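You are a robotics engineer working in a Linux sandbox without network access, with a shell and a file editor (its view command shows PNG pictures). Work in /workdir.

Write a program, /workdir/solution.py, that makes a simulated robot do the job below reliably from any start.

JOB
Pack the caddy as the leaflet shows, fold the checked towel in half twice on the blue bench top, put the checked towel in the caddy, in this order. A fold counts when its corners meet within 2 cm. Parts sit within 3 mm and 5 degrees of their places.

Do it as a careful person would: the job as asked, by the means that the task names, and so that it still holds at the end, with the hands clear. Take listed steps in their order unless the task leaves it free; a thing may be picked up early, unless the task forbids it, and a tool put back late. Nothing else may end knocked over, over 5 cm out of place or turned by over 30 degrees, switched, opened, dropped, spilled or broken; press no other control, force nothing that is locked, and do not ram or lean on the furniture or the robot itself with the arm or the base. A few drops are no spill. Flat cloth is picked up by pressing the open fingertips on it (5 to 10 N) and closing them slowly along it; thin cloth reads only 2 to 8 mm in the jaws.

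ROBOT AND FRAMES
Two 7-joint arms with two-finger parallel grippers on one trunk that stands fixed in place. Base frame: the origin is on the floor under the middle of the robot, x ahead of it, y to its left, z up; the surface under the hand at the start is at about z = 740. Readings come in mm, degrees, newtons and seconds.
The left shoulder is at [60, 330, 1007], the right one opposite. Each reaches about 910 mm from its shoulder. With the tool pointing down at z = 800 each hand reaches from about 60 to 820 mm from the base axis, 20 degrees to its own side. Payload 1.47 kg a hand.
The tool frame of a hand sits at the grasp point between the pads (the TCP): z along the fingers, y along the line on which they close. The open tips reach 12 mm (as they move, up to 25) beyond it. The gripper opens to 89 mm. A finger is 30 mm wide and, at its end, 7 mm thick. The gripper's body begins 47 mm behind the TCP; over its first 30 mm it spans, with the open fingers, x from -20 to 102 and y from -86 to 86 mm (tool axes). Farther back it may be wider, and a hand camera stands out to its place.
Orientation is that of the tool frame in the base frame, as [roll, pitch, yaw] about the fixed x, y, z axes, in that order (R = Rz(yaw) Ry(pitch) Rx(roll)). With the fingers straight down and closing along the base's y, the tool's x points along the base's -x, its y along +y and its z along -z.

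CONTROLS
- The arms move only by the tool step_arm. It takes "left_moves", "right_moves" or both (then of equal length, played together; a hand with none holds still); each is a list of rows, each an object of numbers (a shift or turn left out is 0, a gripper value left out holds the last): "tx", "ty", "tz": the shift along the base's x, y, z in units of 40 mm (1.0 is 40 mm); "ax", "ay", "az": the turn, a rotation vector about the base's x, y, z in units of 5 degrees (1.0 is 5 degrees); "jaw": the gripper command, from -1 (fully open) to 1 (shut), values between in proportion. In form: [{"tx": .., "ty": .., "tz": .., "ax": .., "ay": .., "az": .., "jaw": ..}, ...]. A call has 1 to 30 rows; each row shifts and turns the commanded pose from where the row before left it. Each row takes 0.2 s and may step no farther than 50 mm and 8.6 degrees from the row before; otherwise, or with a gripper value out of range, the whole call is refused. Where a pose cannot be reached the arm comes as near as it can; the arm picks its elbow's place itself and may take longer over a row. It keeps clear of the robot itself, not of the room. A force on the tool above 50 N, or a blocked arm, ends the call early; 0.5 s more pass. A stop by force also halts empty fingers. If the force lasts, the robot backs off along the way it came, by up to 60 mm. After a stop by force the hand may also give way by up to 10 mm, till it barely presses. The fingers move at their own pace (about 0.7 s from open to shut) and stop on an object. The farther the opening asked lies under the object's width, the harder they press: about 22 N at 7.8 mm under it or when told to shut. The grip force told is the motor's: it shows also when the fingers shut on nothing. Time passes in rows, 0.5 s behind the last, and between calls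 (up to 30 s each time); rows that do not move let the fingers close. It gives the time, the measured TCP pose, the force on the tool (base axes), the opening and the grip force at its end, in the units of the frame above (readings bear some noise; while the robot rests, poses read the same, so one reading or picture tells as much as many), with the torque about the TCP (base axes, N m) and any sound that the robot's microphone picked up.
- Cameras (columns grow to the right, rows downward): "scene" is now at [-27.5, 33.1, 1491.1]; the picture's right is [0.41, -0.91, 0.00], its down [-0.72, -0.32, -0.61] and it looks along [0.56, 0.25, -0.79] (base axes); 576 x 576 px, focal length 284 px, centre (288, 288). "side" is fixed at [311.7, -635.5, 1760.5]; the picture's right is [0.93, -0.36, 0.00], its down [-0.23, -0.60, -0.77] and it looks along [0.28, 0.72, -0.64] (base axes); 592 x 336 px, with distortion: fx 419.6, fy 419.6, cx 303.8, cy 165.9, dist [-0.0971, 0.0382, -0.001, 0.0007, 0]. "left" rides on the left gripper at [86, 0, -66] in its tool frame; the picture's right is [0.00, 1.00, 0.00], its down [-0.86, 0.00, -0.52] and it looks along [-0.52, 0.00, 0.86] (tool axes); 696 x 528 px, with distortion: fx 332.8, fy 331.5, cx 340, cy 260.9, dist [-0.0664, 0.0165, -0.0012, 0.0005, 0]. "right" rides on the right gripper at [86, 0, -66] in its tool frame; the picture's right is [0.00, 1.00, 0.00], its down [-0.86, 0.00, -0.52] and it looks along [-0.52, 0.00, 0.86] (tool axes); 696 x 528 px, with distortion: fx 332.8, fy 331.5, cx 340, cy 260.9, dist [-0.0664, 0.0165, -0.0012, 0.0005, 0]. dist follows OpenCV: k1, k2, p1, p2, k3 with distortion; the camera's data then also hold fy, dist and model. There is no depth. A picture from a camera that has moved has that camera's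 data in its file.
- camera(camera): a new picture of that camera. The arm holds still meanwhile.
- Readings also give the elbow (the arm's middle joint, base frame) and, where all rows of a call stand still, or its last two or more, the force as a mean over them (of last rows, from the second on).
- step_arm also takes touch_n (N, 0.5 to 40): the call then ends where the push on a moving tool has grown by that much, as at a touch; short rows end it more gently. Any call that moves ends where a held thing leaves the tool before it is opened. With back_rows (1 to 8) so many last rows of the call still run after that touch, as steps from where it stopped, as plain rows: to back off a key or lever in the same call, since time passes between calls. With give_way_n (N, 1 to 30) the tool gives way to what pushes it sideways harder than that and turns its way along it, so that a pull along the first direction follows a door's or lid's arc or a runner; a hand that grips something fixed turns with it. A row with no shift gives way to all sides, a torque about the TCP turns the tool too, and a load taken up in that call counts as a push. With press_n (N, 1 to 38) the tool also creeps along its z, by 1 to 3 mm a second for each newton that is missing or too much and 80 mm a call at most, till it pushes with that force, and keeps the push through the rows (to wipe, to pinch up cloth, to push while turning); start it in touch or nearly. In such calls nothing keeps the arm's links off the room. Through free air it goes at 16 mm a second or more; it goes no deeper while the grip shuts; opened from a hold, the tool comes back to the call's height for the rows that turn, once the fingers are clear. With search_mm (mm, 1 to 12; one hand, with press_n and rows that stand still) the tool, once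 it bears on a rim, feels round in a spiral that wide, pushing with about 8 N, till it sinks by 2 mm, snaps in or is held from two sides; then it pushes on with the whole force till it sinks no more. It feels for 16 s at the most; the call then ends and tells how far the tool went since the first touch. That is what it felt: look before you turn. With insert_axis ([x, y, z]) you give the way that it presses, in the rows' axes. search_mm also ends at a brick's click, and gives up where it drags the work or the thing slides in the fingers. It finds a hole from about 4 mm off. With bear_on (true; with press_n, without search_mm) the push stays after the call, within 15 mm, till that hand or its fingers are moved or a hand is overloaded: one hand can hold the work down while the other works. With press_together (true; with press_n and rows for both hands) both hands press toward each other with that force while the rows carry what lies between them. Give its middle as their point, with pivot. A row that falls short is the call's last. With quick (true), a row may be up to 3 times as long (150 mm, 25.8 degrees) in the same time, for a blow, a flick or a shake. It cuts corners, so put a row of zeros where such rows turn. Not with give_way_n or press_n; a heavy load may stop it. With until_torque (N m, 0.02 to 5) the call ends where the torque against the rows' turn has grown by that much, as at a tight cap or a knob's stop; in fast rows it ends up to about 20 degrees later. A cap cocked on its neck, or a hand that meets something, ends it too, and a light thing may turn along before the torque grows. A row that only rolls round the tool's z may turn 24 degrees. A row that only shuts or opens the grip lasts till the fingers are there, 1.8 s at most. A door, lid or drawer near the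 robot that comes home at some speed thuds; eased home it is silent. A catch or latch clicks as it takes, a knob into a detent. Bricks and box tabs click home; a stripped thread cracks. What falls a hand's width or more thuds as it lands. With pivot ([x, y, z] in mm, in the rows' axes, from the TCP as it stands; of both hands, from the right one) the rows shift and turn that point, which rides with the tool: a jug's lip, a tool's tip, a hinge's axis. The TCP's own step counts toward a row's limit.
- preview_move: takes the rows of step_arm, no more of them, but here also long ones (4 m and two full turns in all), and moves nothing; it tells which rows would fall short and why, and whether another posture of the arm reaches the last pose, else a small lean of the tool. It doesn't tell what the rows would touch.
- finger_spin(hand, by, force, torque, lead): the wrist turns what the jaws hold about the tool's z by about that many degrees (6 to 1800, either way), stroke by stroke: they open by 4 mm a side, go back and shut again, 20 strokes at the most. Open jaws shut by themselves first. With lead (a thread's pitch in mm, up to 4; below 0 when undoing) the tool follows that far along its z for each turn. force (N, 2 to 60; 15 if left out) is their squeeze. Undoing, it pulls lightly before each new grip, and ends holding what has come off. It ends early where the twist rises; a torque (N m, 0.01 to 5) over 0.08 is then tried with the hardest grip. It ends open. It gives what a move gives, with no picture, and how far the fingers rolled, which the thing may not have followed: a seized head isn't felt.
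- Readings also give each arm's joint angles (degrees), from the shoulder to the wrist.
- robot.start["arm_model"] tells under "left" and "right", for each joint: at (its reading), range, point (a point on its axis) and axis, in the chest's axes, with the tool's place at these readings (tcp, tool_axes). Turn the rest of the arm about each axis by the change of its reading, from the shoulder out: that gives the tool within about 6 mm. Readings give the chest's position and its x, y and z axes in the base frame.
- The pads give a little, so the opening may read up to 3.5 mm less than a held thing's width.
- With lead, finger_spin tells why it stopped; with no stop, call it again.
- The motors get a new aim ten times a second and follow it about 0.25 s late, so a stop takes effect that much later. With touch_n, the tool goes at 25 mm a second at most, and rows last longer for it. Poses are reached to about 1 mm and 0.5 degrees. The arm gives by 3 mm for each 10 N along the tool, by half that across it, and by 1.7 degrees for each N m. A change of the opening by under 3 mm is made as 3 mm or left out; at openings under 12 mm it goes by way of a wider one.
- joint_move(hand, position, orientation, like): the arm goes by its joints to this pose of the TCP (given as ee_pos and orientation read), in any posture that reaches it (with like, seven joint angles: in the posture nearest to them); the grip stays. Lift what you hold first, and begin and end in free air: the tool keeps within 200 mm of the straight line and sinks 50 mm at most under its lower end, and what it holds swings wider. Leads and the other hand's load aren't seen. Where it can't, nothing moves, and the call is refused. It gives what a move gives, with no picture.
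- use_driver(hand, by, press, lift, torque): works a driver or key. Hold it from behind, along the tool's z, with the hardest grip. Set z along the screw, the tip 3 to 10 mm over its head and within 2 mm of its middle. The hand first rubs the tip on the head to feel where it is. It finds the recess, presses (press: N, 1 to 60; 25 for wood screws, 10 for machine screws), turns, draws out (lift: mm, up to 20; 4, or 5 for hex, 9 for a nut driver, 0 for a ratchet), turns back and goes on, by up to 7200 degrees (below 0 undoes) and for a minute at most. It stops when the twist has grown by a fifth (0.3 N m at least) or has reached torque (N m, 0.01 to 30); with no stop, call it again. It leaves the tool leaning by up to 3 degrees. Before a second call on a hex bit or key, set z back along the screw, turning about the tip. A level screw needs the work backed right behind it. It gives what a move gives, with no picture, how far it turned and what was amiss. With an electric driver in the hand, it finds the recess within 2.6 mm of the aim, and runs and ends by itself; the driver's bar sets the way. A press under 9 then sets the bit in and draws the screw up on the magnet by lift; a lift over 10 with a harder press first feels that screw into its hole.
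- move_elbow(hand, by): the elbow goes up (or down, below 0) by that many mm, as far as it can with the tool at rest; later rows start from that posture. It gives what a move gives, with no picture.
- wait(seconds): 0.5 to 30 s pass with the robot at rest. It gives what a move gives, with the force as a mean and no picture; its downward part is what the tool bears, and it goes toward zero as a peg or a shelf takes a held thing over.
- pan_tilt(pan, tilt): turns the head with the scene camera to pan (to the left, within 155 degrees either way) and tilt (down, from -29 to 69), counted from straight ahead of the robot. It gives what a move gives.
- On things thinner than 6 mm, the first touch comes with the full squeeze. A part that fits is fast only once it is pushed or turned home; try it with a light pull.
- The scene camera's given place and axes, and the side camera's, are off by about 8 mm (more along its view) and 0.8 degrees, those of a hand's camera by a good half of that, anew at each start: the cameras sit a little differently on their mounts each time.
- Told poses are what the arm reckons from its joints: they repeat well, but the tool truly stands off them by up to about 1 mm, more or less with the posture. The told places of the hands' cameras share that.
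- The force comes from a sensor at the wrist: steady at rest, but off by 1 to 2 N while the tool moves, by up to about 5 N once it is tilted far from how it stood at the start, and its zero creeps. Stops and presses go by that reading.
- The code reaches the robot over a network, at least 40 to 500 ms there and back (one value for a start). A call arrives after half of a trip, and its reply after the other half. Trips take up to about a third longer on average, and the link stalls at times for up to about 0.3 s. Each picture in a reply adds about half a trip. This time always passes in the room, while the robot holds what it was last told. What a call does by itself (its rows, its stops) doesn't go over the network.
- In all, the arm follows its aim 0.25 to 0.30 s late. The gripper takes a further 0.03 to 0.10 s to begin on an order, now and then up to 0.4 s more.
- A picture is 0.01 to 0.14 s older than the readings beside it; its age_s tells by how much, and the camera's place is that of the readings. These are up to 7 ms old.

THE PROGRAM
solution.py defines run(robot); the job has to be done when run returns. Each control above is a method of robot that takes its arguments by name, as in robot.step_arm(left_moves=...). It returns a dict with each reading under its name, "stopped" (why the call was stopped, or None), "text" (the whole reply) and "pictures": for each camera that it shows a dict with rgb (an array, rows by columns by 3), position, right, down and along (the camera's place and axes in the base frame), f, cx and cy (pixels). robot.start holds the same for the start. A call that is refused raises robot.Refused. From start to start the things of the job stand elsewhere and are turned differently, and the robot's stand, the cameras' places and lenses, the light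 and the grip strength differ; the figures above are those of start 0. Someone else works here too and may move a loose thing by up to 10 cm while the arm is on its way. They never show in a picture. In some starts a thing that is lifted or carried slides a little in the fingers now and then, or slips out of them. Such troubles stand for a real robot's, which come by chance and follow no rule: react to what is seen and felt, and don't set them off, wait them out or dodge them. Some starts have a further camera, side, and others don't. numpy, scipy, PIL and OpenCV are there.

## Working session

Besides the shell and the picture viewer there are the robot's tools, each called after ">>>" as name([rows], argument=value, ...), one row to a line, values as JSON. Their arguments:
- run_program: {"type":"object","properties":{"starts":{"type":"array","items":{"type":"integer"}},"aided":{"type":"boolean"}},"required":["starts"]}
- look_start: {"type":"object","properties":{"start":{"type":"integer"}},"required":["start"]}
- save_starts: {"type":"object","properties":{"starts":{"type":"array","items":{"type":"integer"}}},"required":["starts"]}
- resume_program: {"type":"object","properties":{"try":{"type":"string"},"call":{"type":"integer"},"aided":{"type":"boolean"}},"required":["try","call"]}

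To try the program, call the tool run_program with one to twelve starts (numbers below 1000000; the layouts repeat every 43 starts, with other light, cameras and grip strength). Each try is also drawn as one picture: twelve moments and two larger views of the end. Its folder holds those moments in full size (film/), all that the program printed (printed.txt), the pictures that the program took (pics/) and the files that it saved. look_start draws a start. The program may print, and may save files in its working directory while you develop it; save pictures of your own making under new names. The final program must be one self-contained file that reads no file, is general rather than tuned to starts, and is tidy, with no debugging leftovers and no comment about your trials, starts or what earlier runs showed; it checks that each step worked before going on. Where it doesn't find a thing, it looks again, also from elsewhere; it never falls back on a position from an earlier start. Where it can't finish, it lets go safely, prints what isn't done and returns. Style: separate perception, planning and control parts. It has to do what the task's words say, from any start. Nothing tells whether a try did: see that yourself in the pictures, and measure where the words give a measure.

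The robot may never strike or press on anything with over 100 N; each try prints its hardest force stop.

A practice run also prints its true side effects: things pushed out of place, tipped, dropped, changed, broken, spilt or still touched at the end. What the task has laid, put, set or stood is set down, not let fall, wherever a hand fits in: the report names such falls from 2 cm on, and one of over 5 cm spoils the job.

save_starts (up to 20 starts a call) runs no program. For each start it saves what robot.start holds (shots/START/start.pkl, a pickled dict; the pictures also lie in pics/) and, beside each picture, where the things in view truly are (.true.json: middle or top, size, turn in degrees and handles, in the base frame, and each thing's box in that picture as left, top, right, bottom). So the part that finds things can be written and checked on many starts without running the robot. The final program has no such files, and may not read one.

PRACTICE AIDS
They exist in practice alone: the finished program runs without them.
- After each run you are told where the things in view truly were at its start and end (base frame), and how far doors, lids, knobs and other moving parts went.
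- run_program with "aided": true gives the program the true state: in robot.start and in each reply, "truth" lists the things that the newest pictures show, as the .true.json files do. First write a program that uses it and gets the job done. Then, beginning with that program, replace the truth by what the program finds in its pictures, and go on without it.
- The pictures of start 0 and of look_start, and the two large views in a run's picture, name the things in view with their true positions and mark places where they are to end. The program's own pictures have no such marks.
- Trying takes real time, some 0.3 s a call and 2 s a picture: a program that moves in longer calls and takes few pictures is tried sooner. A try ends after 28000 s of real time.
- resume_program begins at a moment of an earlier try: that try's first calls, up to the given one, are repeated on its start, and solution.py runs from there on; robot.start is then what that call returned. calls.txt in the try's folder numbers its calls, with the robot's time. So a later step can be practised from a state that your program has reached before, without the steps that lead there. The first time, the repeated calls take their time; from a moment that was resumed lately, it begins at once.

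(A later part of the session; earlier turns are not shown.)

```bash
cd /workdir; ls; ls src dev; wc -l src/*; cat src/a_base.py
```

```text
dev
pics
runs
shots
solution.py
src
start0
view
dev:
ba0.py
common.py
draw0.py
exp_p1.py
exp_p2.py
exp_t2.py
exp_t3.py
exp_t4.py
exp_t5.py
exp_t6.py
exp_t7.py
exp_t8.py
explib.py
gains.pkl
keys.py
kin.py
lastpics.py
lay.py
leaf.py
m0.npy
mounts.pkl
multi.py
pl.py
seepics.py
t_cad.py
t_col.py
t_dim.py
t_plan.py
tow.py
tow2.py

src:
a_base.py
b1_view.py
b2_caddy.py
c_plan.py
d_ctrl.py
  190 src/a_base.py
   99 src/b1_view.py
   68 src/b2_caddy.py
  183 src/c_plan.py
  101 src/d_ctrl.py
  641 total
"""Pack the caddy as its leaflet shows, fold the checked towel twice and lay it in the caddy's tray.

Lengths are in mm and angles in degrees, along the base's axes, but heights count from the bench top.
A pose is [x, y, z, azimuth, tilt, roll]: the tool's x (the camera's side) points to the azimuth, a
tilt leans the fingers that way, and a roll leans them 90 degrees to the left of it.
"""
from dataclasses import dataclass, field, replace

import cv2
import numpy as np
from scipy.optimize import least_squares
from scipy.spatial.transform import Rotation


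# ======================================================================================
# The things of the job
# ======================================================================================

@dataclass(frozen=True)
class Kind:
    """A part: a solid of revolution, given from the foot up as (top height, lower radius, upper radius, colour)."""
    name: str
    seat: tuple
    profile: tuple
    tip_height: float
    grip_radius: float
    on_peg: bool = False

    @property
    def height(self):
        return self.profile[-1][0]

    @property
    def radius(self):
        return max(section[1] for section in self.profile)

    @property
    def sections(self):
        bottoms = [0] + [section[0] for section in self.profile]
        return [(bottom, *section) for bottom, section in zip(bottoms, self.profile)]


# In the leaflet's order, with their seats in the caddy's frame.
KINDS = (
    Kind("tape roll", (-30.1, 126.1), ((19, 27, 27, "yellow"),), 2.5, 27, on_peg=True),
    Kind("oil bottle", (-94.1, 126.1), ((21, 17, 17, "amber"), (57, 17, 17, "label"), (66, 17, 17, "amber"),
                                        (77, 17, 8, "amber"), (110, 8, 3, "red")), 44, 17),
    Kind("torch", (94.1, 126.1), ((26, 20, 20, "black"), (36, 20, 14, "black"), (108, 14, 14, "red"),
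                                  (110, 7, 7, "black")), 48, 14),
    Kind("capacitor", (32.0, 126.1), ((60, 14, 14, "white"), (69, 8, 8, "any")), 29, 14),
    Kind("solder tube", (-30.1, 65.1), ((63, 11, 11, "label"), (74, 11.5, 11.5, "orange")), 36, 11.5),
    Kind("grease tin", (-94.1, 65.1), ((47, 24, 24, "green"),), 26, 24),
    Kind("fuse tube", (94.1, 65.1), ((20, 13, 13, "purple"), (41, 13, 13, "label"), (54, 13.5, 13.5, "purple")), 26, 13.5),
    Kind("wire reel", (32.0, 65.1), ((4, 22, 22, "blue"), (46, 21, 21, "copper"), (50, 22, 22, "blue")), 26, 22),
)

USUAL_BENCH_HEIGHT = 835.0
CADDY_HALF = (128.3, 158.3)
BLOCK_FROM_Y = 34.0
BLOCK_Z, WALL_Z, FLOOR_Z, PEG_Z = 30.0, 39.5, 8.0, 52.0
PEG_RADIUS, HOLE_PLAY = 15.5, 0.5
TRAY_MIDDLE, TRAY_HALF = (0.0, -58.0), (119.0, 91.0)
LEAFLET_HALF_WIDTH, LEAFLET_DEPTH, LEAFLET_HEIGHT, LEAFLET_LEAN = 210.0, 193.0, 265.0, 134.0

SIDE = {"left": 1, "right": -1}
SHOULDER = {"left": np.array([60.0, 330.0, 172.0]), "right": np.array([60.0, -330.0, 172.0])}
FULL_OPENING = 89.0
CAMERA_IN_HAND = np.array([86.0, 0.0, -66.0])
UP = np.array([0.0, 0.0, 1.0])


class Trouble(Exception):
    """A step did not work."""


# ======================================================================================
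# Geometry
# ======================================================================================

def wrap(angle):
    return (angle + 180) % 360 - 180


def heading(angle):
    return np.array([np.cos(np.radians(angle)), np.sin(np.radians(angle))])


def bearing(vector):
    return float(np.degrees(np.arctan2(vector[1], vector[0])))


def length(vector):
    return float(np.linalg.norm(vector))


def unit(vectors):
    return vectors / np.maximum(np.linalg.norm(vectors, axis=-1, keepdims=True), 1e-9)


def at_height(points, z):
    points = np.asarray(points, float)[..., :2]
    return np.concatenate([points, np.broadcast_to(z, points.shape[:-1])[..., None]], -1)


def pose_of(x, y, z, azimuth=0.0, tilt=0.0, roll=0.0):
    return np.array([x, y, z, azimuth, tilt, roll], float)


def shifted(pose, x=0.0, y=0.0, z=0.0):
    return pose + pose_of(x, y, z)


def axes_of(pose):
    return Rotation.from_euler("xyz", [180 + pose[5], -pose[4], pose[3]], degrees=True).as_matrix()


def between(start, goal, step, turn):
    """Evenly spaced poses after start, up to goal."""
    change = goal - start
    count = int(max(1, np.ceil(length(change[:3]) / step), np.ceil(length(change[3:]) / turn)))
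    return [start + change * k / count for k in range(1, count + 1)]


def tip_reach(opening):
    """How far the fingertips reach beyond the TCP."""
    return np.sqrt(55 ** 2 - (opening / 2 - 9) ** 2) - 30.04


@dataclass(frozen=True)
class Frame:
    """A place and a turn in the plane of the bench."""
    x: float
    y: float
    yaw: float

    @property
    def origin(self):
        return np.array([self.x, self.y])

    @property
    def axes(self):
        return np.array([heading(self.yaw), heading(self.yaw + 90)])

    def to_base(self, points):
        return np.asarray(points, float)[..., :2] @ self.axes + self.origin

    def to_local(self, points):
        return (np.asarray(points, float)[..., :2] - self.origin) @ self.axes.T


@dataclass(frozen=True)
class Part:
    """Where a part is: the middle of its foot, and its axis from there."""
    kind: Kind
    foot: np.ndarray
    axis: np.ndarray = field(default_factory=UP.copy)

    @property
    def middle(self):
        return self.foot + self.axis * self.kind.height / 2

    @property
    def lean(self):
        return float(np.degrees(np.arccos(np.clip(self.axis[2], -1, 1))))

    def carried(self, start, goal):
        """The part after the hand that holds it has gone from one pose to another."""
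        turn = axes_of(goal) @ axes_of(start).T
        return Part(self.kind, goal[:3] + turn @ (self.foot - start[:3]), turn @ self.axis)


def seated(kind, caddy):
    return Part(kind, at_height(caddy.to_base(kind.seat), BLOCK_Z if kind.on_peg else FLOOR_Z))


def finger_outline(opening):
    """A finger's outer side from its tip to the gripper's body, as (half width in x, y, z) in the tool frame."""
    half, tip = opening / 2, tip_reach(opening)
    knuckle = (np.interp(opening, [18, 45, 89], [61, 72, 86]), np.interp(opening, [18, 45, 89], [-38, -46, -65]))
    return np.array([(15, half + 7.5, tip), (15, half + 10, tip - 20), (16, half + 26, tip - 42),
                     (20, *knuckle), (24, 54, -100)])


def box_points(low, high, spacing):
    """Points on the faces of a box."""
    ticks = [np.linspace(a, b, int(np.ceil((b - a) / spacing)) + 1) for a, b in zip(low, high)]
    points = np.stack(np.meshgrid(*ticks), -1).reshape(-1, 3)
    return points[((points == low) | (points == high)).any(1)]
```

```bash
cd /workdir; cat src/b1_view.py src/b2_caddy.py
```

```text
# ======================================================================================
# Perception: pictures
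# ======================================================================================

class View:
    """A picture of the left hand's camera, rid of its distortion, with the hand's pose and opening."""

    def __init__(self, picture, pose, opening, level, mount, gains):
        self.lens = np.array([[picture["f"], 0, picture["cx"]], [0, picture.get("fy", picture["f"]), picture["cy"]], [0, 0, 1]])
        self.size = picture["rgb"].shape[1::-1]
        maps = cv2.initUndistortRectifyMap(self.lens, np.array(picture.get("dist", np.zeros(5)), float), None,
                                           self.lens, self.size, cv2.CV_32FC1)
        self.rgb = cv2.GaussianBlur(cv2.remap(picture["rgb"].astype(np.float32), *maps, cv2.INTER_CUBIC,
                                              borderMode=cv2.BORDER_REPLICATE), (0, 0), 0.7).clip(0, 255)
        self.told_position = np.array(picture["position"]) - UP * level
        self.told_axes = Rotation.from_matrix(np.column_stack([picture[axis] for axis in ("right", "down", "along")])).as_matrix()
        self.pose, self.opening, self.gains = pose, opening, gains
        self.likenesses = {}
        self.remount(np.zeros(6) if mount is None else mount)
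        self.free = self.beside_hand(24 if mount is None else 4)

    def remount(self, mount):
        """Corrects the camera's told place by a shift and a turn in its own axes."""
        self.position = self.told_position + self.told_axes @ mount[:3]
        self.axes = self.told_axes @ Rotation.from_rotvec(mount[3:6], degrees=True).as_matrix()

    def project(self, points):
        seen = (np.asarray(points) - self.position) @ self.axes @ self.lens.T
        return np.clip(seen[..., :2] / np.maximum(seen[..., 2:], 1.0), -4000, 4000)

    def on_plane(self, pixels, z):
        rays = at_height(pixels, 1.0) @ np.linalg.inv(self.lens).T @ self.axes.T
        return self.position + rays * ((z - self.position[2]) / np.minimum(rays[..., 2:], -0.05))

    def sample(self, image, pixels):
        """The image's values at the pixels, and zero outside it."""
        flat = np.asarray(pixels, np.float32).reshape(-1, 2)
        padded = np.concatenate([flat, np.zeros((-len(flat) % 512 or 512, 2), np.float32)]).reshape(-1, 512, 2)
        values = cv2.remap(image, padded, None, cv2.INTER_LINEAR)
        return values.reshape(-1, *image.shape[2:])[:len(flat)].reshape(*pixels.shape[:-1], *image.shape[2:])

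    def blank(self, value=0.0):
        return np.full(self.size[::-1], value, np.float32)

    def paint(self, image, points, value, grow=0):
        """Fills the outline of the points' convex hull."""
        hull = cv2.convexHull(np.round(self.project(points) * 8).astype(np.int32))
        cv2.fillConvexPoly(image, hull, value, shift=3)
        if grow:
            cv2.polylines(image, [hull], True, value, 2 * grow, shift=3)
        return image

    def beside_hand(self, grow):
        """One where the picture shows something other than the hand itself."""
        free = self.blank(1.0)
        outline, axes = finger_outline(self.opening), axes_of(self.pose)
        inner = np.interp(outline[:, 2], [-47, tip_reach(self.opening) - 40], [5, self.opening / 2])
        for side in (-1, 1):
            rings = [[(across * x, side * edge, z) for across in (-1, 1) for edge in (y, inside)]
                     for (x, y, z), inside in zip(outline, inner)]
            for ring, following in zip(rings, rings[1:]):
                self.paint(free, self.pose[:3] + np.array(ring + following) @ axes.T, 0.0, grow)
        self.paint(free, self.pose[:3] + box_points((-22, -52, -70), (22, 52, -47), 200) @ axes.T, 0.0, grow)
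        free[[0, 1, -2, -1]] = free[:, [0, 1, -2, -1]] = 0
        return free

    def likeness(self, colour):
        """How much each pixel has the colour, from 0 to 1."""
        if colour not in self.likenesses:
            if "shades" not in self.likenesses:
                self.likenesses["shades"] = cv2.cvtColor(self.rgb * self.gains.astype(np.float32) + 3, cv2.COLOR_RGB2HSV)
            self.likenesses[colour] = colour_likeness(self.likenesses["shades"], colour)
        return self.likenesses[colour]

    def from_above(self, image, frame, half, z, scale):
        """The image laid on a level plane round the frame; rows run along its x, columns along its y."""
        xs, ys = (np.arange(-extent, extent + scale / 2, scale) for extent in half)
        return self.sample(image, self.project(at_height(frame.to_base(np.stack(np.meshgrid(xs, ys, indexing="ij"), -1)), z)))


def find_edges(view, image, free, points, across, span):
    """Where the image falls most steeply within span pixels of each point, going across.
    Gives those pixels, the edge's normals in the picture and which of them were found."""
    pixels = view.project(points)
    along = unit(view.project(points + np.cross(across, UP)) - pixels)
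    normals = along @ [[0, 1], [-1, 0]]
    normals *= np.sign(np.sum(normals * (view.project(points + across) - pixels), 1))[:, None]
    offsets = np.arange(-span - 1.5, span + 1.6, 0.5)
    lines = pixels[:, None] + offsets[:, None] * normals[:, None]
    values = sum(view.sample(image, lines + slide * along[:, None]) for slide in (-1.5, 0, 1.5)) / 3
    falls = values[:, :-4] - values[:, 4:]
    best = np.clip(np.argmax(falls * (1 - 0.3 * (offsets[2:-2] / span) ** 2), 1), 1, falls.shape[1] - 2)
    before, peak, after = (falls[np.arange(len(points)), best + k] for k in (-1, 0, 1))
    fine = np.clip(0.5 * (before - after) / np.minimum(before - 2 * peak + after, -1e-6), -1, 1)
    visible = view.sample(free, lines).min(1) > 0.99
    found = visible & (peak > 5) & (peak >= before) & (peak >= after)
    return pixels + (offsets[2:-2][best] + 0.5 * fine)[:, None] * normals, normals, found, visible


# ======================================================================================
# Perception: the caddy, and the camera's place on the hand
# ======================================================================================

def caddy_edges(view, caddy, parts):
    """The caddy's edges as (points, ways across them, the image that falls that way), in its own frame."""
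    ring = np.array([heading(angle) for angle in range(0, 360, 10)])
    empty = [kind for kind in KINDS if not kind.on_peg and not (kind in parts and is_in_seat(parts[kind], caddy, 12))]
    rims = [at_height(np.array(kind.seat) + ring * (kind.profile[0][1] + HOLE_PLAY), BLOCK_Z) for kind in empty]
    eye = caddy.to_local(view.position)
    sides, outwards = [], []
    for axis in (0, 1):
        for sign in (-1, 1):
            points = np.zeros((24, 3))
            points[:, axis] = sign * CADDY_HALF[axis]
            points[:, 1 - axis] = np.linspace(-0.92, 0.92, 24) * CADDY_HALF[1 - axis]
            if sign * eye[axis] < CADDY_HALF[axis]:
                points[:, 2] = np.where(points[:, 1] < BLOCK_FROM_Y, WALL_Z, BLOCK_Z)
            sides.append(points)
            outwards.append(np.tile(sign * np.eye(3)[axis], (24, 1)))
    edges = [(np.concatenate(sides), np.concatenate(outwards), view.rgb[..., 0] - view.rgb[..., 2])]
    if rims:
        edges.append((np.concatenate(rims), np.tile(at_height(-ring, 0), (len(rims), 1)), view.rgb[..., 0].copy()))
    return edges


def is_in_seat(part, caddy, tolerance):
    return length(part.foot - seated(part.kind, caddy).foot) < tolerance and part.lean < 15


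def beside_parts(view, parts, grow=3):
    free = view.free.copy()
    for part in parts:
        view.paint(free, part_points(part), 0.0, grow)
    return free


def fit_caddy(views, caddy, parts, spans, mount=None):
    """Fits the caddy's edges to the pictures; given a mount, also the camera's place on the hand.
    Gives the caddy, how much higher it seems than it should, the mount and the share of edges that fit."""
    values = np.concatenate([[caddy.x, caddy.y, caddy.yaw, 0], [] if mount is None else mount])
    frees = [beside_parts(view, parts.values()) for view in views]
    edges = [caddy_edges(view, caddy, parts) for view in views]
    trust = np.array([0, 0, 0, 0.3] if mount is None else [0, 0, 0, 0, 0.1, 0.1, 0.1, 1, 1, 1])

    def place(values, points):
        if mount is not None:
            for view in views:
                view.remount(values[4:])
        return at_height(Frame(*values[:3]).to_base(points), points[:, 2] + values[3])

    def misses(values, matches):
        return np.concatenate([np.sum((view.project(place(values, points)) - pixels) * normals, 1)
                               for view, points, pixels, normals in matches] + [values * trust])

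    for span in spans:
        matches, in_sight = [], 0
        for view, free, view_edges in zip(views, frees, edges):
            for points, across, image in view_edges:
                across = at_height(across[:, :2] @ Frame(*values[:3]).axes, 0)
                pixels, normals, found, visible = find_edges(view, image, free, place(values, points), across, span)
                matches.append((view, points[found], pixels[found], normals[found]))
                in_sight += visible.sum()
        values = least_squares(misses, values, args=(matches,), loss="cauchy", f_scale=max(0.5, span / 6), max_nfev=12).x
    fitting = np.sum(np.abs(misses(values, matches)[:-len(values)]) < 1.2)
    return Frame(*values[:3]), values[3], values[4:], fitting / max(in_sight, 30)
```

```bash
cd /workdir; cat src/c_plan.py src/d_ctrl.py
```

```text
# ======================================================================================
# Planning
# ======================================================================================

def hand_points(opening):
    """Points on the fingers, the gripper, its camera and the wrist, in the tool frame."""
    outline = finger_outline(opening)
    along = np.concatenate([np.linspace(a, b, 5)[:-1] for a, b in zip(outline, outline[1:])])
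    pad = [(15, opening / 2, tip_reach(opening) - back) for back in (0, 13, 26, 39)]
    fingers = [(across * x, side * y, z) for x, y, z in [*along, *pad] for across in (-1, -.5, 0, .5, 1) for side in (-1, 1)]
    wrist = [(*(heading(angle) * radius), z) for angle in range(0, 360, 24)
             for z, radius in ((-125, 42), (-150, 46), (-180, 48), (-210, 55), (-250, 65), (-300, 65))]
    return np.concatenate([fingers, wrist, box_points((-22, -50, -120), (22, 50, -47), 15),
                           box_points((-56, -20, -120), (-30, 20, -77), 14), box_points((20, -24, -112), (76, 24, -84), 19),
                           box_points((74, -46, -98), (112, 46, -57), 14)])


def part_points(part):
    """Points on a part's surface."""
    across = unit(np.cross(part.axis, [0.6, 0.8, 0.01]))
    ring = np.array([heading(angle) for angle in range(0, 360, 30)]) @ [across, np.cross(part.axis, across)]
    return np.concatenate([part.foot + part.axis * height + ring * radius for bottom, top, lower, upper, _ in part.kind.sections
                           for height, radius in ((bottom, lower), (top, upper))])


@dataclass
class Scene:
    """What is known of the bench, and how much room there is over it."""
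    caddy: Frame = None
    leaflet: Frame = None
    towel: np.ndarray = None
    parts: dict = field(default_factory=dict)

    def without(self, kind):
        return replace(self, parts={other: part for other, part in self.parts.items() if other != kind})

    def room(self, points):
        """The distance from each point to the nearest thing that stands on the bench."""
        z = points[..., 2]
        gaps = [np.full(z.shape, 200.0)]

        def prism(outside, top):
            gaps.append(np.hypot(np.maximum(outside, 0), np.maximum(z - top, 0)))

        def beyond(local, middle, half):
            return np.linalg.norm(np.maximum(np.abs(local - middle) - half, 0), axis=-1)

        for part in self.parts.values():
            if part.lean < 10:
                distance = np.linalg.norm(points[..., :2] - part.middle[:2], axis=-1)
                for _, top, lower, upper, _ in part.kind.sections:
                    prism(distance - max(lower, upper), part.foot[2] + top)
            else:
                local = Frame(*part.middle[:2], bearing(part.axis)).to_local(points)
                prism(beyond(local, 0, (part.kind.height / 2, part.kind.radius)), part_points(part)[:, 2].max())
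        if self.caddy:
            local = self.caddy.to_local(points)
            inside = np.min(np.array(TRAY_HALF) - np.abs(local - TRAY_MIDDLE), axis=-1)
            prism(np.maximum(beyond(local, 0, CADDY_HALF), inside), np.where(local[..., 1] < BLOCK_FROM_Y + 2, WALL_Z, BLOCK_Z))
            peg = next(kind.seat for kind in KINDS if kind.on_peg)
            prism(np.linalg.norm(local - peg, axis=-1) - PEG_RADIUS, PEG_Z)
        if self.leaflet:
            local = self.leaflet.to_local(points)
            front = np.clip(z, 0, LEAFLET_HEIGHT) * LEAFLET_LEAN / LEAFLET_HEIGHT
            outside = np.hypot(np.maximum(np.maximum(0.89 * (front - local[..., 0]), local[..., 0] - LEAFLET_DEPTH), 0),
                               np.maximum(np.abs(local[..., 1]) - LEAFLET_HALF_WIDTH, 0))
            prism(outside - 10, LEAFLET_HEIGHT + 10)
        if self.towel is not None:
            sides = unit(np.roll(self.towel, -1, 0) - self.towel) @ [[0, -1], [1, 0]]
            prism(np.max(np.sum((points[..., None, :2] - self.towel) * sides, -1), -1), 3)
        return np.min(gaps, 0)

    def clearance(self, poses, points, spare=0):
        """For each pose, the least room left round points of the tool frame; those within spare of the
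        TCP's own plane may come 6 mm nearer."""
        placed = np.array([pose[:3] + points @ axes_of(pose).T for pose in poses])
        near = points[:, 2] > -spare
        room = self.room(placed)
        room = np.minimum(np.where(near & (room > 1.5), room + 6 * (placed[..., 2] > BLOCK_Z), room),
                          np.where(near, 200, placed[..., 2]))
        return room.min(1)


def reach_to_spare(hand, pose):
    """How much longer the arm is than the pose needs; below zero it is out of reach."""
    along = axes_of(pose)[:, 2]
    to_shoulder = SHOULDER[hand] - (pose[:3] - 247 * along)
    axial = to_shoulder @ along
    stretch = np.hypot(axial, length(to_shoulder - axial * along) - 76)
    return min(640 - stretch, stretch - 170)


def outward(hand, point):
    """The azimuth at which the wrist's last joint is in the middle of its range."""
    return bearing(np.asarray(point)[:2] - SHOULDER[hand][:2])


def look_pose(target, azimuth, tilt, distance):
    """The pose from which the hand's camera sees the target a little above the picture's middle."""
    pose = pose_of(0, 0, 0, azimuth, tilt)
    pose[:3] = target - axes_of(pose) @ (CAMERA_IN_HAND + distance * np.array([-0.36, 0, 0.933]))
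    return pose


def hold_pose(point, azimuth, tilt, opening):
    """The pose that has the point between the pads, 12 mm from their tips."""
    pose = pose_of(*point, azimuth, tilt)
    pose[:3] -= axes_of(pose)[:, 2] * (tip_reach(opening) - 12)
    return pose


def upright_hold(part, azimuth, tilt):
    """The pose that holds a standing part with the fingers' lowest corner at its kind's tip height."""
    kind, lean = part.kind, np.radians(tilt)
    height = kind.tip_height + 12 * np.cos(lean) + 15 * abs(np.sin(lean))
    return hold_pose(part.foot + part.axis * height, azimuth, tilt, 2 * kind.grip_radius)


def approach_opening(kind):
    return 2 * kind.grip_radius + 18


def release_opening(kind):
    return 2 * kind.grip_radius + 9


def rank_poses(scene, hand, poses, opening, headroom):
    """Scored poses, best first, that are in reach, also headroom higher, and clear of the scene."""
    poses = [pose for pose in poses if min(reach_to_spare(hand, pose), reach_to_spare(hand, shifted(pose, z=headroom))) > 0]
    if not poses:
        return []
    room = scene.clearance(poses, hand_points(opening), spare=1)
    scored = [(min(gap, 16) - 0.02 * abs(pose[3] - outward(hand, pose)) + 0.05 * min(reach_to_spare(hand, pose), 60), pose)
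              for gap, pose in zip(room, poses) if gap > 4]
    return sorted(scored, key=lambda item: -item[0])


def azimuths(hand, point, step=10):
    return outward(hand, point) + np.arange(-140, 141, step)


def plan_transfers(scene, hand, part, goal):
    """Pairs of poses, best first, that take a standing part and set it down as goal."""
    others, plans = scene.without(part.kind), []
    for tilt in (0, 15, 30, 42, 52, 60):
        picks = rank_poses(others, hand, [upright_hold(part, azimuth, tilt) for azimuth in azimuths(hand, part.foot)],
                           approach_opening(part.kind), 90)
        places = picks and rank_poses(others, hand, [upright_hold(goal, azimuth, tilt) for azimuth in azimuths(hand, goal.foot)],
                                      release_opening(part.kind), 110)
        plans += [(a + b - 0.2 * tilt, pick, place) for a, pick in picks[:2] for b, place in places[:2]]
    return [plan[1:] for plan in sorted(plans, key=lambda plan: -plan[0])]


def plan_route(scene, hand, start, goal, points, lowest, margin=18):
    """Poses that lead up from start, across and down to goal, with the points of the tool frame at
    least at the height lowest and clear of the scene while they cross."""
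    def floor(pose):
        return lowest - (points @ axes_of(pose)[2]).min()

    routes = []
    level = max(floor(start + (goal - start) * share) for share in np.linspace(0, 1, 5))
    for extra in (0, 30, 60, 100, 150, 200):
        ends = [pose_of(*pose[:2], max(pose[2], level + extra), *pose[3:]) for pose in (start, goal)]
        for pull in (0, 70, 150, 230):
            inward = [shifted(pose, *(-heading(outward(hand, pose)) * min(pull, max(length(pose[:2] - SHOULDER[hand][:2]) - 340, 0))))
                      for pose in ends]
            crossing = [ends[0], *inward, ends[1]] if pull else ends
            routes.append((extra + 0.7 * pull, crossing))
    fallback = None
    for _, crossing in sorted(routes, key=lambda route: route[0]):
        poses = crossing[:1] + [pose for a, b in zip(crossing, crossing[1:]) for pose in between(a, b, 25, 12)]
        if min(reach_to_spare(hand, pose) for pose in poses) < -4:
            continue
        room = scene.clearance(poses, points)
        if room.min() >= min(margin, room[0] - 1, room[-1] - 1):
            return crossing + [goal]
        if room.min() > 5 and fallback is None:
            fallback = crossing + [goal]
    if fallback is None:
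        raise Trouble("there is no free way for the hand")
    return fallback


# ======================================================================================
# Control
# ======================================================================================

def jaw_command(opening):
    return float(np.clip(1 - 2 * opening / FULL_OPENING, -1, 1))


def row_from(start, goal):
    turn = Rotation.from_matrix(axes_of(goal) @ axes_of(start).T).as_rotvec(degrees=True)
    return dict(zip(("tx", "ty", "tz", "ax", "ay", "az"), map(float, [*(goal - start)[:3] / 40, *turn / 5])))


def pause(rows):
    return [{"tx": 0.0}] * rows


class Hands:
    """The two arms, moved by poses."""

    def __init__(self, robot):
        self.robot = robot
        self.level = USUAL_BENCH_HEIGHT
        self.state = robot.wait(seconds=0.5)

    def pose(self, hand):
        position = self.state[f"{hand}_ee_pos"] - UP * self.level
        roll, pitch, yaw = self.state[f"{hand}_orientation"]
        wound = outward(hand, position) + SIDE[hand] * self.state[f"{hand}_joint angles"][6]
        return pose_of(*position, wound + wrap(yaw - wound), -pitch, wrap(roll - 180))

    def opening(self, hand):
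        return self.state[f"{hand}_grip_width"]

    def rows(self, paths, step, turn):
        """Rows that lead each hand through its poses, all hands in time with each other."""
        rows = {hand: [] for hand in paths}
        current = {hand: self.pose(hand) for hand in paths}
        for goals in zip(*paths.values()):
            count = max(len(between(current[hand], goal, step, turn)) for hand, goal in zip(paths, goals))
            for hand, goal in zip(paths, goals):
                poses = np.linspace(current[hand], goal, count + 1)
                if length(goal - current[hand]) > 0.05 or len(paths) > 1:
                    rows[hand] += [row_from(a, b) for a, b in zip(poses, poses[1:])]
                current[hand] = goal
        return {hand: hand_rows or pause(1) for hand, hand_rows in rows.items()}

    def play(self, rows, **options):
        """Plays rows of any number. Tells why they were stopped, if they were."""
        for first in range(0, len(next(iter(rows.values()))), 30):
            self.state = self.robot.step_arm(**{f"{hand}_moves": rows[hand][first:first + 30] for hand in rows}, **options)
            if self.state["stopped"]:
                break
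        return self.state["stopped"]

    def move_both(self, paths, step=40, turn=8, opening=None, settle=0):
        """Moves through free air, and checks the arrival."""
        rows = {hand: hand_rows + pause(settle) for hand, hand_rows in self.rows(paths, step, turn).items()}
        if opening is not None:
            rows = {hand: [dict(row, jaw=jaw_command(opening)) for row in hand_rows] for hand, hand_rows in rows.items()}
        stopped = self.play(rows)
        if stopped:
            raise Trouble(stopped)
        for hand, path in paths.items():
            miss = self.pose(hand) - path[-1]
            if length(miss[:3]) > 9 or length(wrap(miss[3:])) > 5:
                raise Trouble(f"the {hand} hand did not get to its pose")

    def move(self, hand, *path, **options):
        self.move_both({hand: path}, **options)

    def feel(self, hand, goal, force, step=5):
        """Moves slowly toward goal. Tells whether the hand touched something on the way."""
        return bool(self.play(self.rows({hand: [goal]}, step, 4), touch_n=force))

    def grip(self, hands, openings, **options):
        """Takes the jaws through the openings, one a row."""
        self.play({hand: [{"jaw": jaw_command(opening)} for opening in openings] for hand in hands}, **options)

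    def reaches(self, hand, path):
        rows = self.rows({hand: path}, 400, 60)[hand]
        try:
            reply = self.robot.preview_move(**{f"{hand}_moves": rows[:30]})
        except self.robot.Refused:
            return False
        return "fall short" not in reply["text"]

    def raise_elbow(self, hand):
        """Brings the elbow back over the arm if it has drifted to the side."""
        pose = self.pose(hand)
        line = unit(pose[:3] - 247 * axes_of(pose)[:, 2] - SHOULDER[hand])
        elbow = self.state[f"{hand}_elbow"] - UP * self.level - SHOULDER[hand]
        elbow, top = elbow - line * (elbow @ line), unit(UP - line * line[2])
        missing = (length(elbow) - elbow @ top) * top[2]
        if missing > 25:
            try:
                self.state = self.robot.move_elbow(hand=hand, by=float(missing - 5))
            except self.robot.Refused:
                pass
```

```bash
cd /workdir; cat dev/common.py dev/seepics.py dev/pl.py dev/t_col.py dev/t_cad.py
```

```text
import pickle, json, glob, numpy as np, cv2
def start(s): return pickle.load(open(f'/workdir/shots/{s}/start.pkl','rb'))
def truth(s):
    T={}
    for f in glob.glob(f'/workdir/shots/{s}/pics/*.true.json'):
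        for t in json.load(open(f))['things']: T.setdefault(t['name'],t)
    return T
def save(name,rgb): cv2.imwrite(f'/workdir/view/{name}.png',np.ascontiguousarray(rgb[...,::-1]) if rgb.ndim==3 else rgb)
def grid(ims,n):
    h=max(i.shape[0] for i in ims); w=max(i.shape[1] for i in ims)
    r=(len(ims)+n-1)//n
    o=np.zeros((r*h,n*w,3),np.uint8)
    for k,i in enumerate(ims):
        if i.ndim==2: i=np.dstack([i]*3)
        o[k//n*h:k//n*h+i.shape[0],k%n*w:k%n*w+i.shape[1]]=i
    return o
def project(pic,P):
    P=np.asarray(P,float); d=P-np.asarray(pic['position'])
    z=d@np.asarray(pic['along']); x=d@np.asarray(pic['right'])/z; y=d@np.asarray(pic['down'])/z
    if 'dist' in pic:
        k1,k2,p1,p2,k3=pic['dist']; r=x*x+y*y; g=1+k1*r+k2*r*r+k3*r**3
        x,y=x*g+2*p1*x*y+p2*(r+2*x*x),y*g+p1*(r+2*y*y)+2*p2*x*y
    u=pic['cx']+pic['f']*x; v=pic['cy']+pic.get('fy',pic['f'])*y
    u=np.where(z>0,u,-1e4)
    return np.stack([u,v],-1)
def rect(pic,c,yaw,z,hw,hh,s=1.0):
    a=np.radians(yaw); ex=np.array([np.cos(a),np.sin(a)]); ey=np.array([-np.sin(a),np.cos(a)])
    X,Y=np.meshgrid(np.arange(-hw*s,hw*s)/s,-np.arange(-hh*s,hh*s)/s)
    P=np.dstack([c[0]+X*ex[0]+Y*ey[0],c[1]+X*ex[1]+Y*ey[1],np.full(X.shape,float(z))])
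    uv=project(pic,P).astype(np.float32)
    return cv2.remap(pic['rgb'],uv[...,0],uv[...,1],cv2.INTER_CUBIC)
def loadpic(run,n):
    p=json.load(open(f'/workdir/runs/{run}/pics/{n}.json')); p['rgb']=cv2.imread(f'/workdir/runs/{run}/pics/{n}.png')[...,::-1].copy(); return p
import sys,glob,os
from common import *
def load(run):
    L=pickle.load(open(f'/workdir/runs/{run}/log.pkl','rb'))
    fs=[f for f in sorted(glob.glob(f'/workdir/runs/{run}/pics/*.png')) if not os.path.basename(f).startswith('000')]
    for l,f in zip(L,fs): l['file']=f
    return L[:len(fs)]
def rgb(l): return cv2.imread(l['file'])[...,::-1].copy()
if __name__=='__main__':
    sc=float(sys.argv[3]); ims=[]
    for run in sys.argv[1].split(','):
      for l in load(run):
        if any(l['tag'].startswith(t) for t in sys.argv[2].split(',')):
            im=rgb(l)
            if len(sys.argv)>5: x0,x1,y0,y1=map(int,sys.argv[5].split(',')); im=im[y0:y1,x0:x1]
            im=cv2.resize(im,None,fx=sc,fy=sc,interpolation=cv2.INTER_AREA); cv2.putText(im,l['tag'],(3,12),0,.4,(0,255,0)); ims.append(im)
    save('a',grid(ims,int(sys.argv[4])))
from seepics import *
import time
SRC=['a_base','b1_view','b2_caddy','b3_parts','b4_bench','c_plan']
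for f in SRC:
    if os.path.exists(f'/workdir/src/{f}.py'): exec(compile(open(f'/workdir/src/{f}.py').read(),f,'exec'))
NAMES={'tape roll':'tape roll','oil bottle':'oil bottle','torch':'pocket torch','capacitor':'round capacitor','solder tube':'solder tube','grease tin':'grease tin','fuse tube':'fuse tube','wire reel':'copper wire reel'}
def mkview(l,mount=None,gains=np.ones(3),level=835):
    p=dict(l['pic']); p['rgb']=rgb(l); return View(p,l['pose']-[0,0,level if l['pose'][2]>600 else 0,0,0,0],l['w'],level,mount,gains)
def tr(l): return {t['name']:t for t in l['truth']}
def tparts(l):
    T=tr(l); return {k:Part(k,np.array([*T[NAMES[k.name]]['centre'][:2],T[NAMES[k.name]]['centre'][2]-835-k.height/2])) for k in KINDS if NAMES[k.name] in T and T[NAMES[k.name]]['tilt']<10}
def tcaddy(l): t=tr(l)['wooden caddy']; return Frame(*t['centre'][:2],t['yaw'])
def draw(v,im,pts,col=(0,255,0)):
    for u in v.project(pts): cv2.circle(im,tuple(np.round(u*8).astype(int)),4,col,-1,cv2.LINE_AA,3)
from pl import *
M=pickle.load(open('mounts.pkl','rb'))
def gains_of(vs):
    px=np.concatenate([v.rgb[::4,::4][v.free[::4,::4]>0] for v in vs]); k=(px[:,2]>px[:,0]*1.2)&(px[:,2]>px[:,1]*1.03)
    return np.array([74,92,108])/np.median(px[k],0)
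def render(v,part):
    lab=v.blank(); secs=part.kind.sections; eye=(v.position-part.foot)@part.axis; pts=part_points(part).reshape(len(secs),-1,3)
    for i in sorted(range(len(secs)),key=lambda i:-abs((secs[i][0]+secs[i][1])/2-eye)): v.paint(lab,pts[i],i+1)
    if part.kind.on_peg: v.paint(lab,part.foot+part.axis*19+at_height([heading(a)*21 for a in range(0,360,30)],0),0)
    return lab
D={}; G={}
def add(n,px,run):
    if len(px): D.setdefault(n,[]).append(px[np.random.default_rng(0).integers(len(px),size=min(len(px),150))])
if __name__=='__main__':
  for run in M:
    L=load(run); g=gains_of([mkview(l) for l in L[:3]]); G[run]=g
    if run in('021_start0','021_start5','021_start21'): continue
    for l in L:
        if l['tag'][:4] not in('surv','cali','hove'): continue
        v=mkview(l,M[run],g); im=v.rgb*g; P=tparts(l); T=tr(l); fr=beside_parts(v,P.values(),8)
        for k,p in P.items():
            if k.name=='oil bottle' and 0: continue
            lab=render(v,p); f=beside_parts(v,[q for q in P.values() if q is not p])
            for i,s in enumerate(k.sections):
                m=cv2.erode(((lab==i+1)&(f>0)).astype(np.uint8),np.ones((7,7)))>0
                add(s[4]+' '+k.name[:4],im[m],run)
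        if 'wooden caddy' in T: c=tcaddy(l); add('wood',im[(v.paint(v.blank(),at_height(c.to_base(box_points((-115,-145,0),(115,145,0),400)),30),1)*fr)>0],run)
        if 'checked towel' in T:
            c=np.array(T['checked towel']['own_corners'])-[0,0,835]; c=c.mean(0)+(c-c.mean(0))*.9; add('towel',im[(v.paint(v.blank(),c,1)*fr)>0],run)
        if l['tag']=='survey' and abs(l['pose'][1]-270)<60: px=im[v.free>0]; add('bench',px[(px[:,2]>px[:,0]*1.15)&(px[:,2]>px[:,1])],run); add('gbench',px[(px[:,1]>px[:,0]*1.1)&(px[:,2]<px[:,1])],run)
  pickle.dump(G,open('gains.pkl','wb'))
  for n in sorted(D):
    if n.startswith('any'): continue
    px=np.concatenate(D[n]).astype(np.float32); h=cv2.cvtColor(px[None]+3,cv2.COLOR_RGB2HSV)[0]
    if n=='towel': A={'towel red':h[h[:,1]>.4],'towel white':h[h[:,2]/np.median(h[:,2])-h[:,1]>.9]}
    else: A={n:h}
    for n,h in A.items():
        m=np.degrees(np.angle(np.exp(1j*np.radians(h[:,0])).sum())); H=wrap(h[:,0]-m)+m
        print('%-12s'%n,'H',*np.percentile(H,[5,20,50,80,95]).astype(int),'S',*(100*np.percentile(h[:,1],[5,20,50,80,95])).astype(int),'V',*np.percentile(h[:,2],[5,20,50,80,95]).astype(int))
from pl import *
M=pickle.load(open('mounts.pkl','rb')); rows=[]; R={}
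for run in ['022_start%d'%s for s in (4,9,11,19,25,28,38,41)]:
    L=load(run); c=tcaddy(L[0]); t0=time.time()
    ls=[L[0]]+[l for l in L if l['tag']=='calib']
    vs=[mkview(l) for l in ls]
    c1,dz,m,q=fit_caddy(vs,c,{},(20,14,10,6),np.zeros(6))
    vs=[mkview(l,m) for l in ls]
    c1,dz,m,q=fit_caddy(vs,c1,{},(6,4,3,2),m); M[run]=m
    one=[]
    for v in vs:
        c2,dz2,_,q2=fit_caddy([v],c1,{},(6,3,2)); one.append('%.1f/%.1f/%.2f'%(length(c2.to_base((0,95))-c1.to_base((0,95))),dz2,q2))
        for j,(p,a,im) in enumerate(caddy_edges(v,c2,{})):
            P=at_height(c2.to_base(p),p[:,2]+dz2); A=at_height(a[:,:2]@c2.axes,0)
            px,n,f,_=find_edges(v,im,v.free,P,A,4); s=((v.project(P+A)-v.project(P))*n).sum(1); r=((px-v.project(P))*n).sum(1)/s
            for i in np.where(f)[0]: rows.append((j,i,p[i,2],r[i],*a[i,:2],p[i,1]))
    print(run,np.round([c1.x-c.x,c1.y-c.y,c1.yaw-c.yaw,dz],1),m.round(1),round(q,2),*one)
pickle.dump(M,open('mounts.pkl','wb'))
r=np.array(rows)
for s in range(4):
    for z in (0,30,37):
        k=(r[:,0]==0)&(r[:,1]//24==s)&(r[:,2]==z)
        if k.sum(): print('side',s,z,k.sum(),np.percentile(r[k,3],[25,50,75]).round(1))
for h in range(7):
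    k=(r[:,0]==1)&(r[:,1]//36==h)&(abs(r[:,3])<1.5); print(KINDS[h+1].name,np.linalg.lstsq(np.c_[r[k,4:6],-np.ones(k.sum())],r[k,3],rcond=None)[0].round(2))
```

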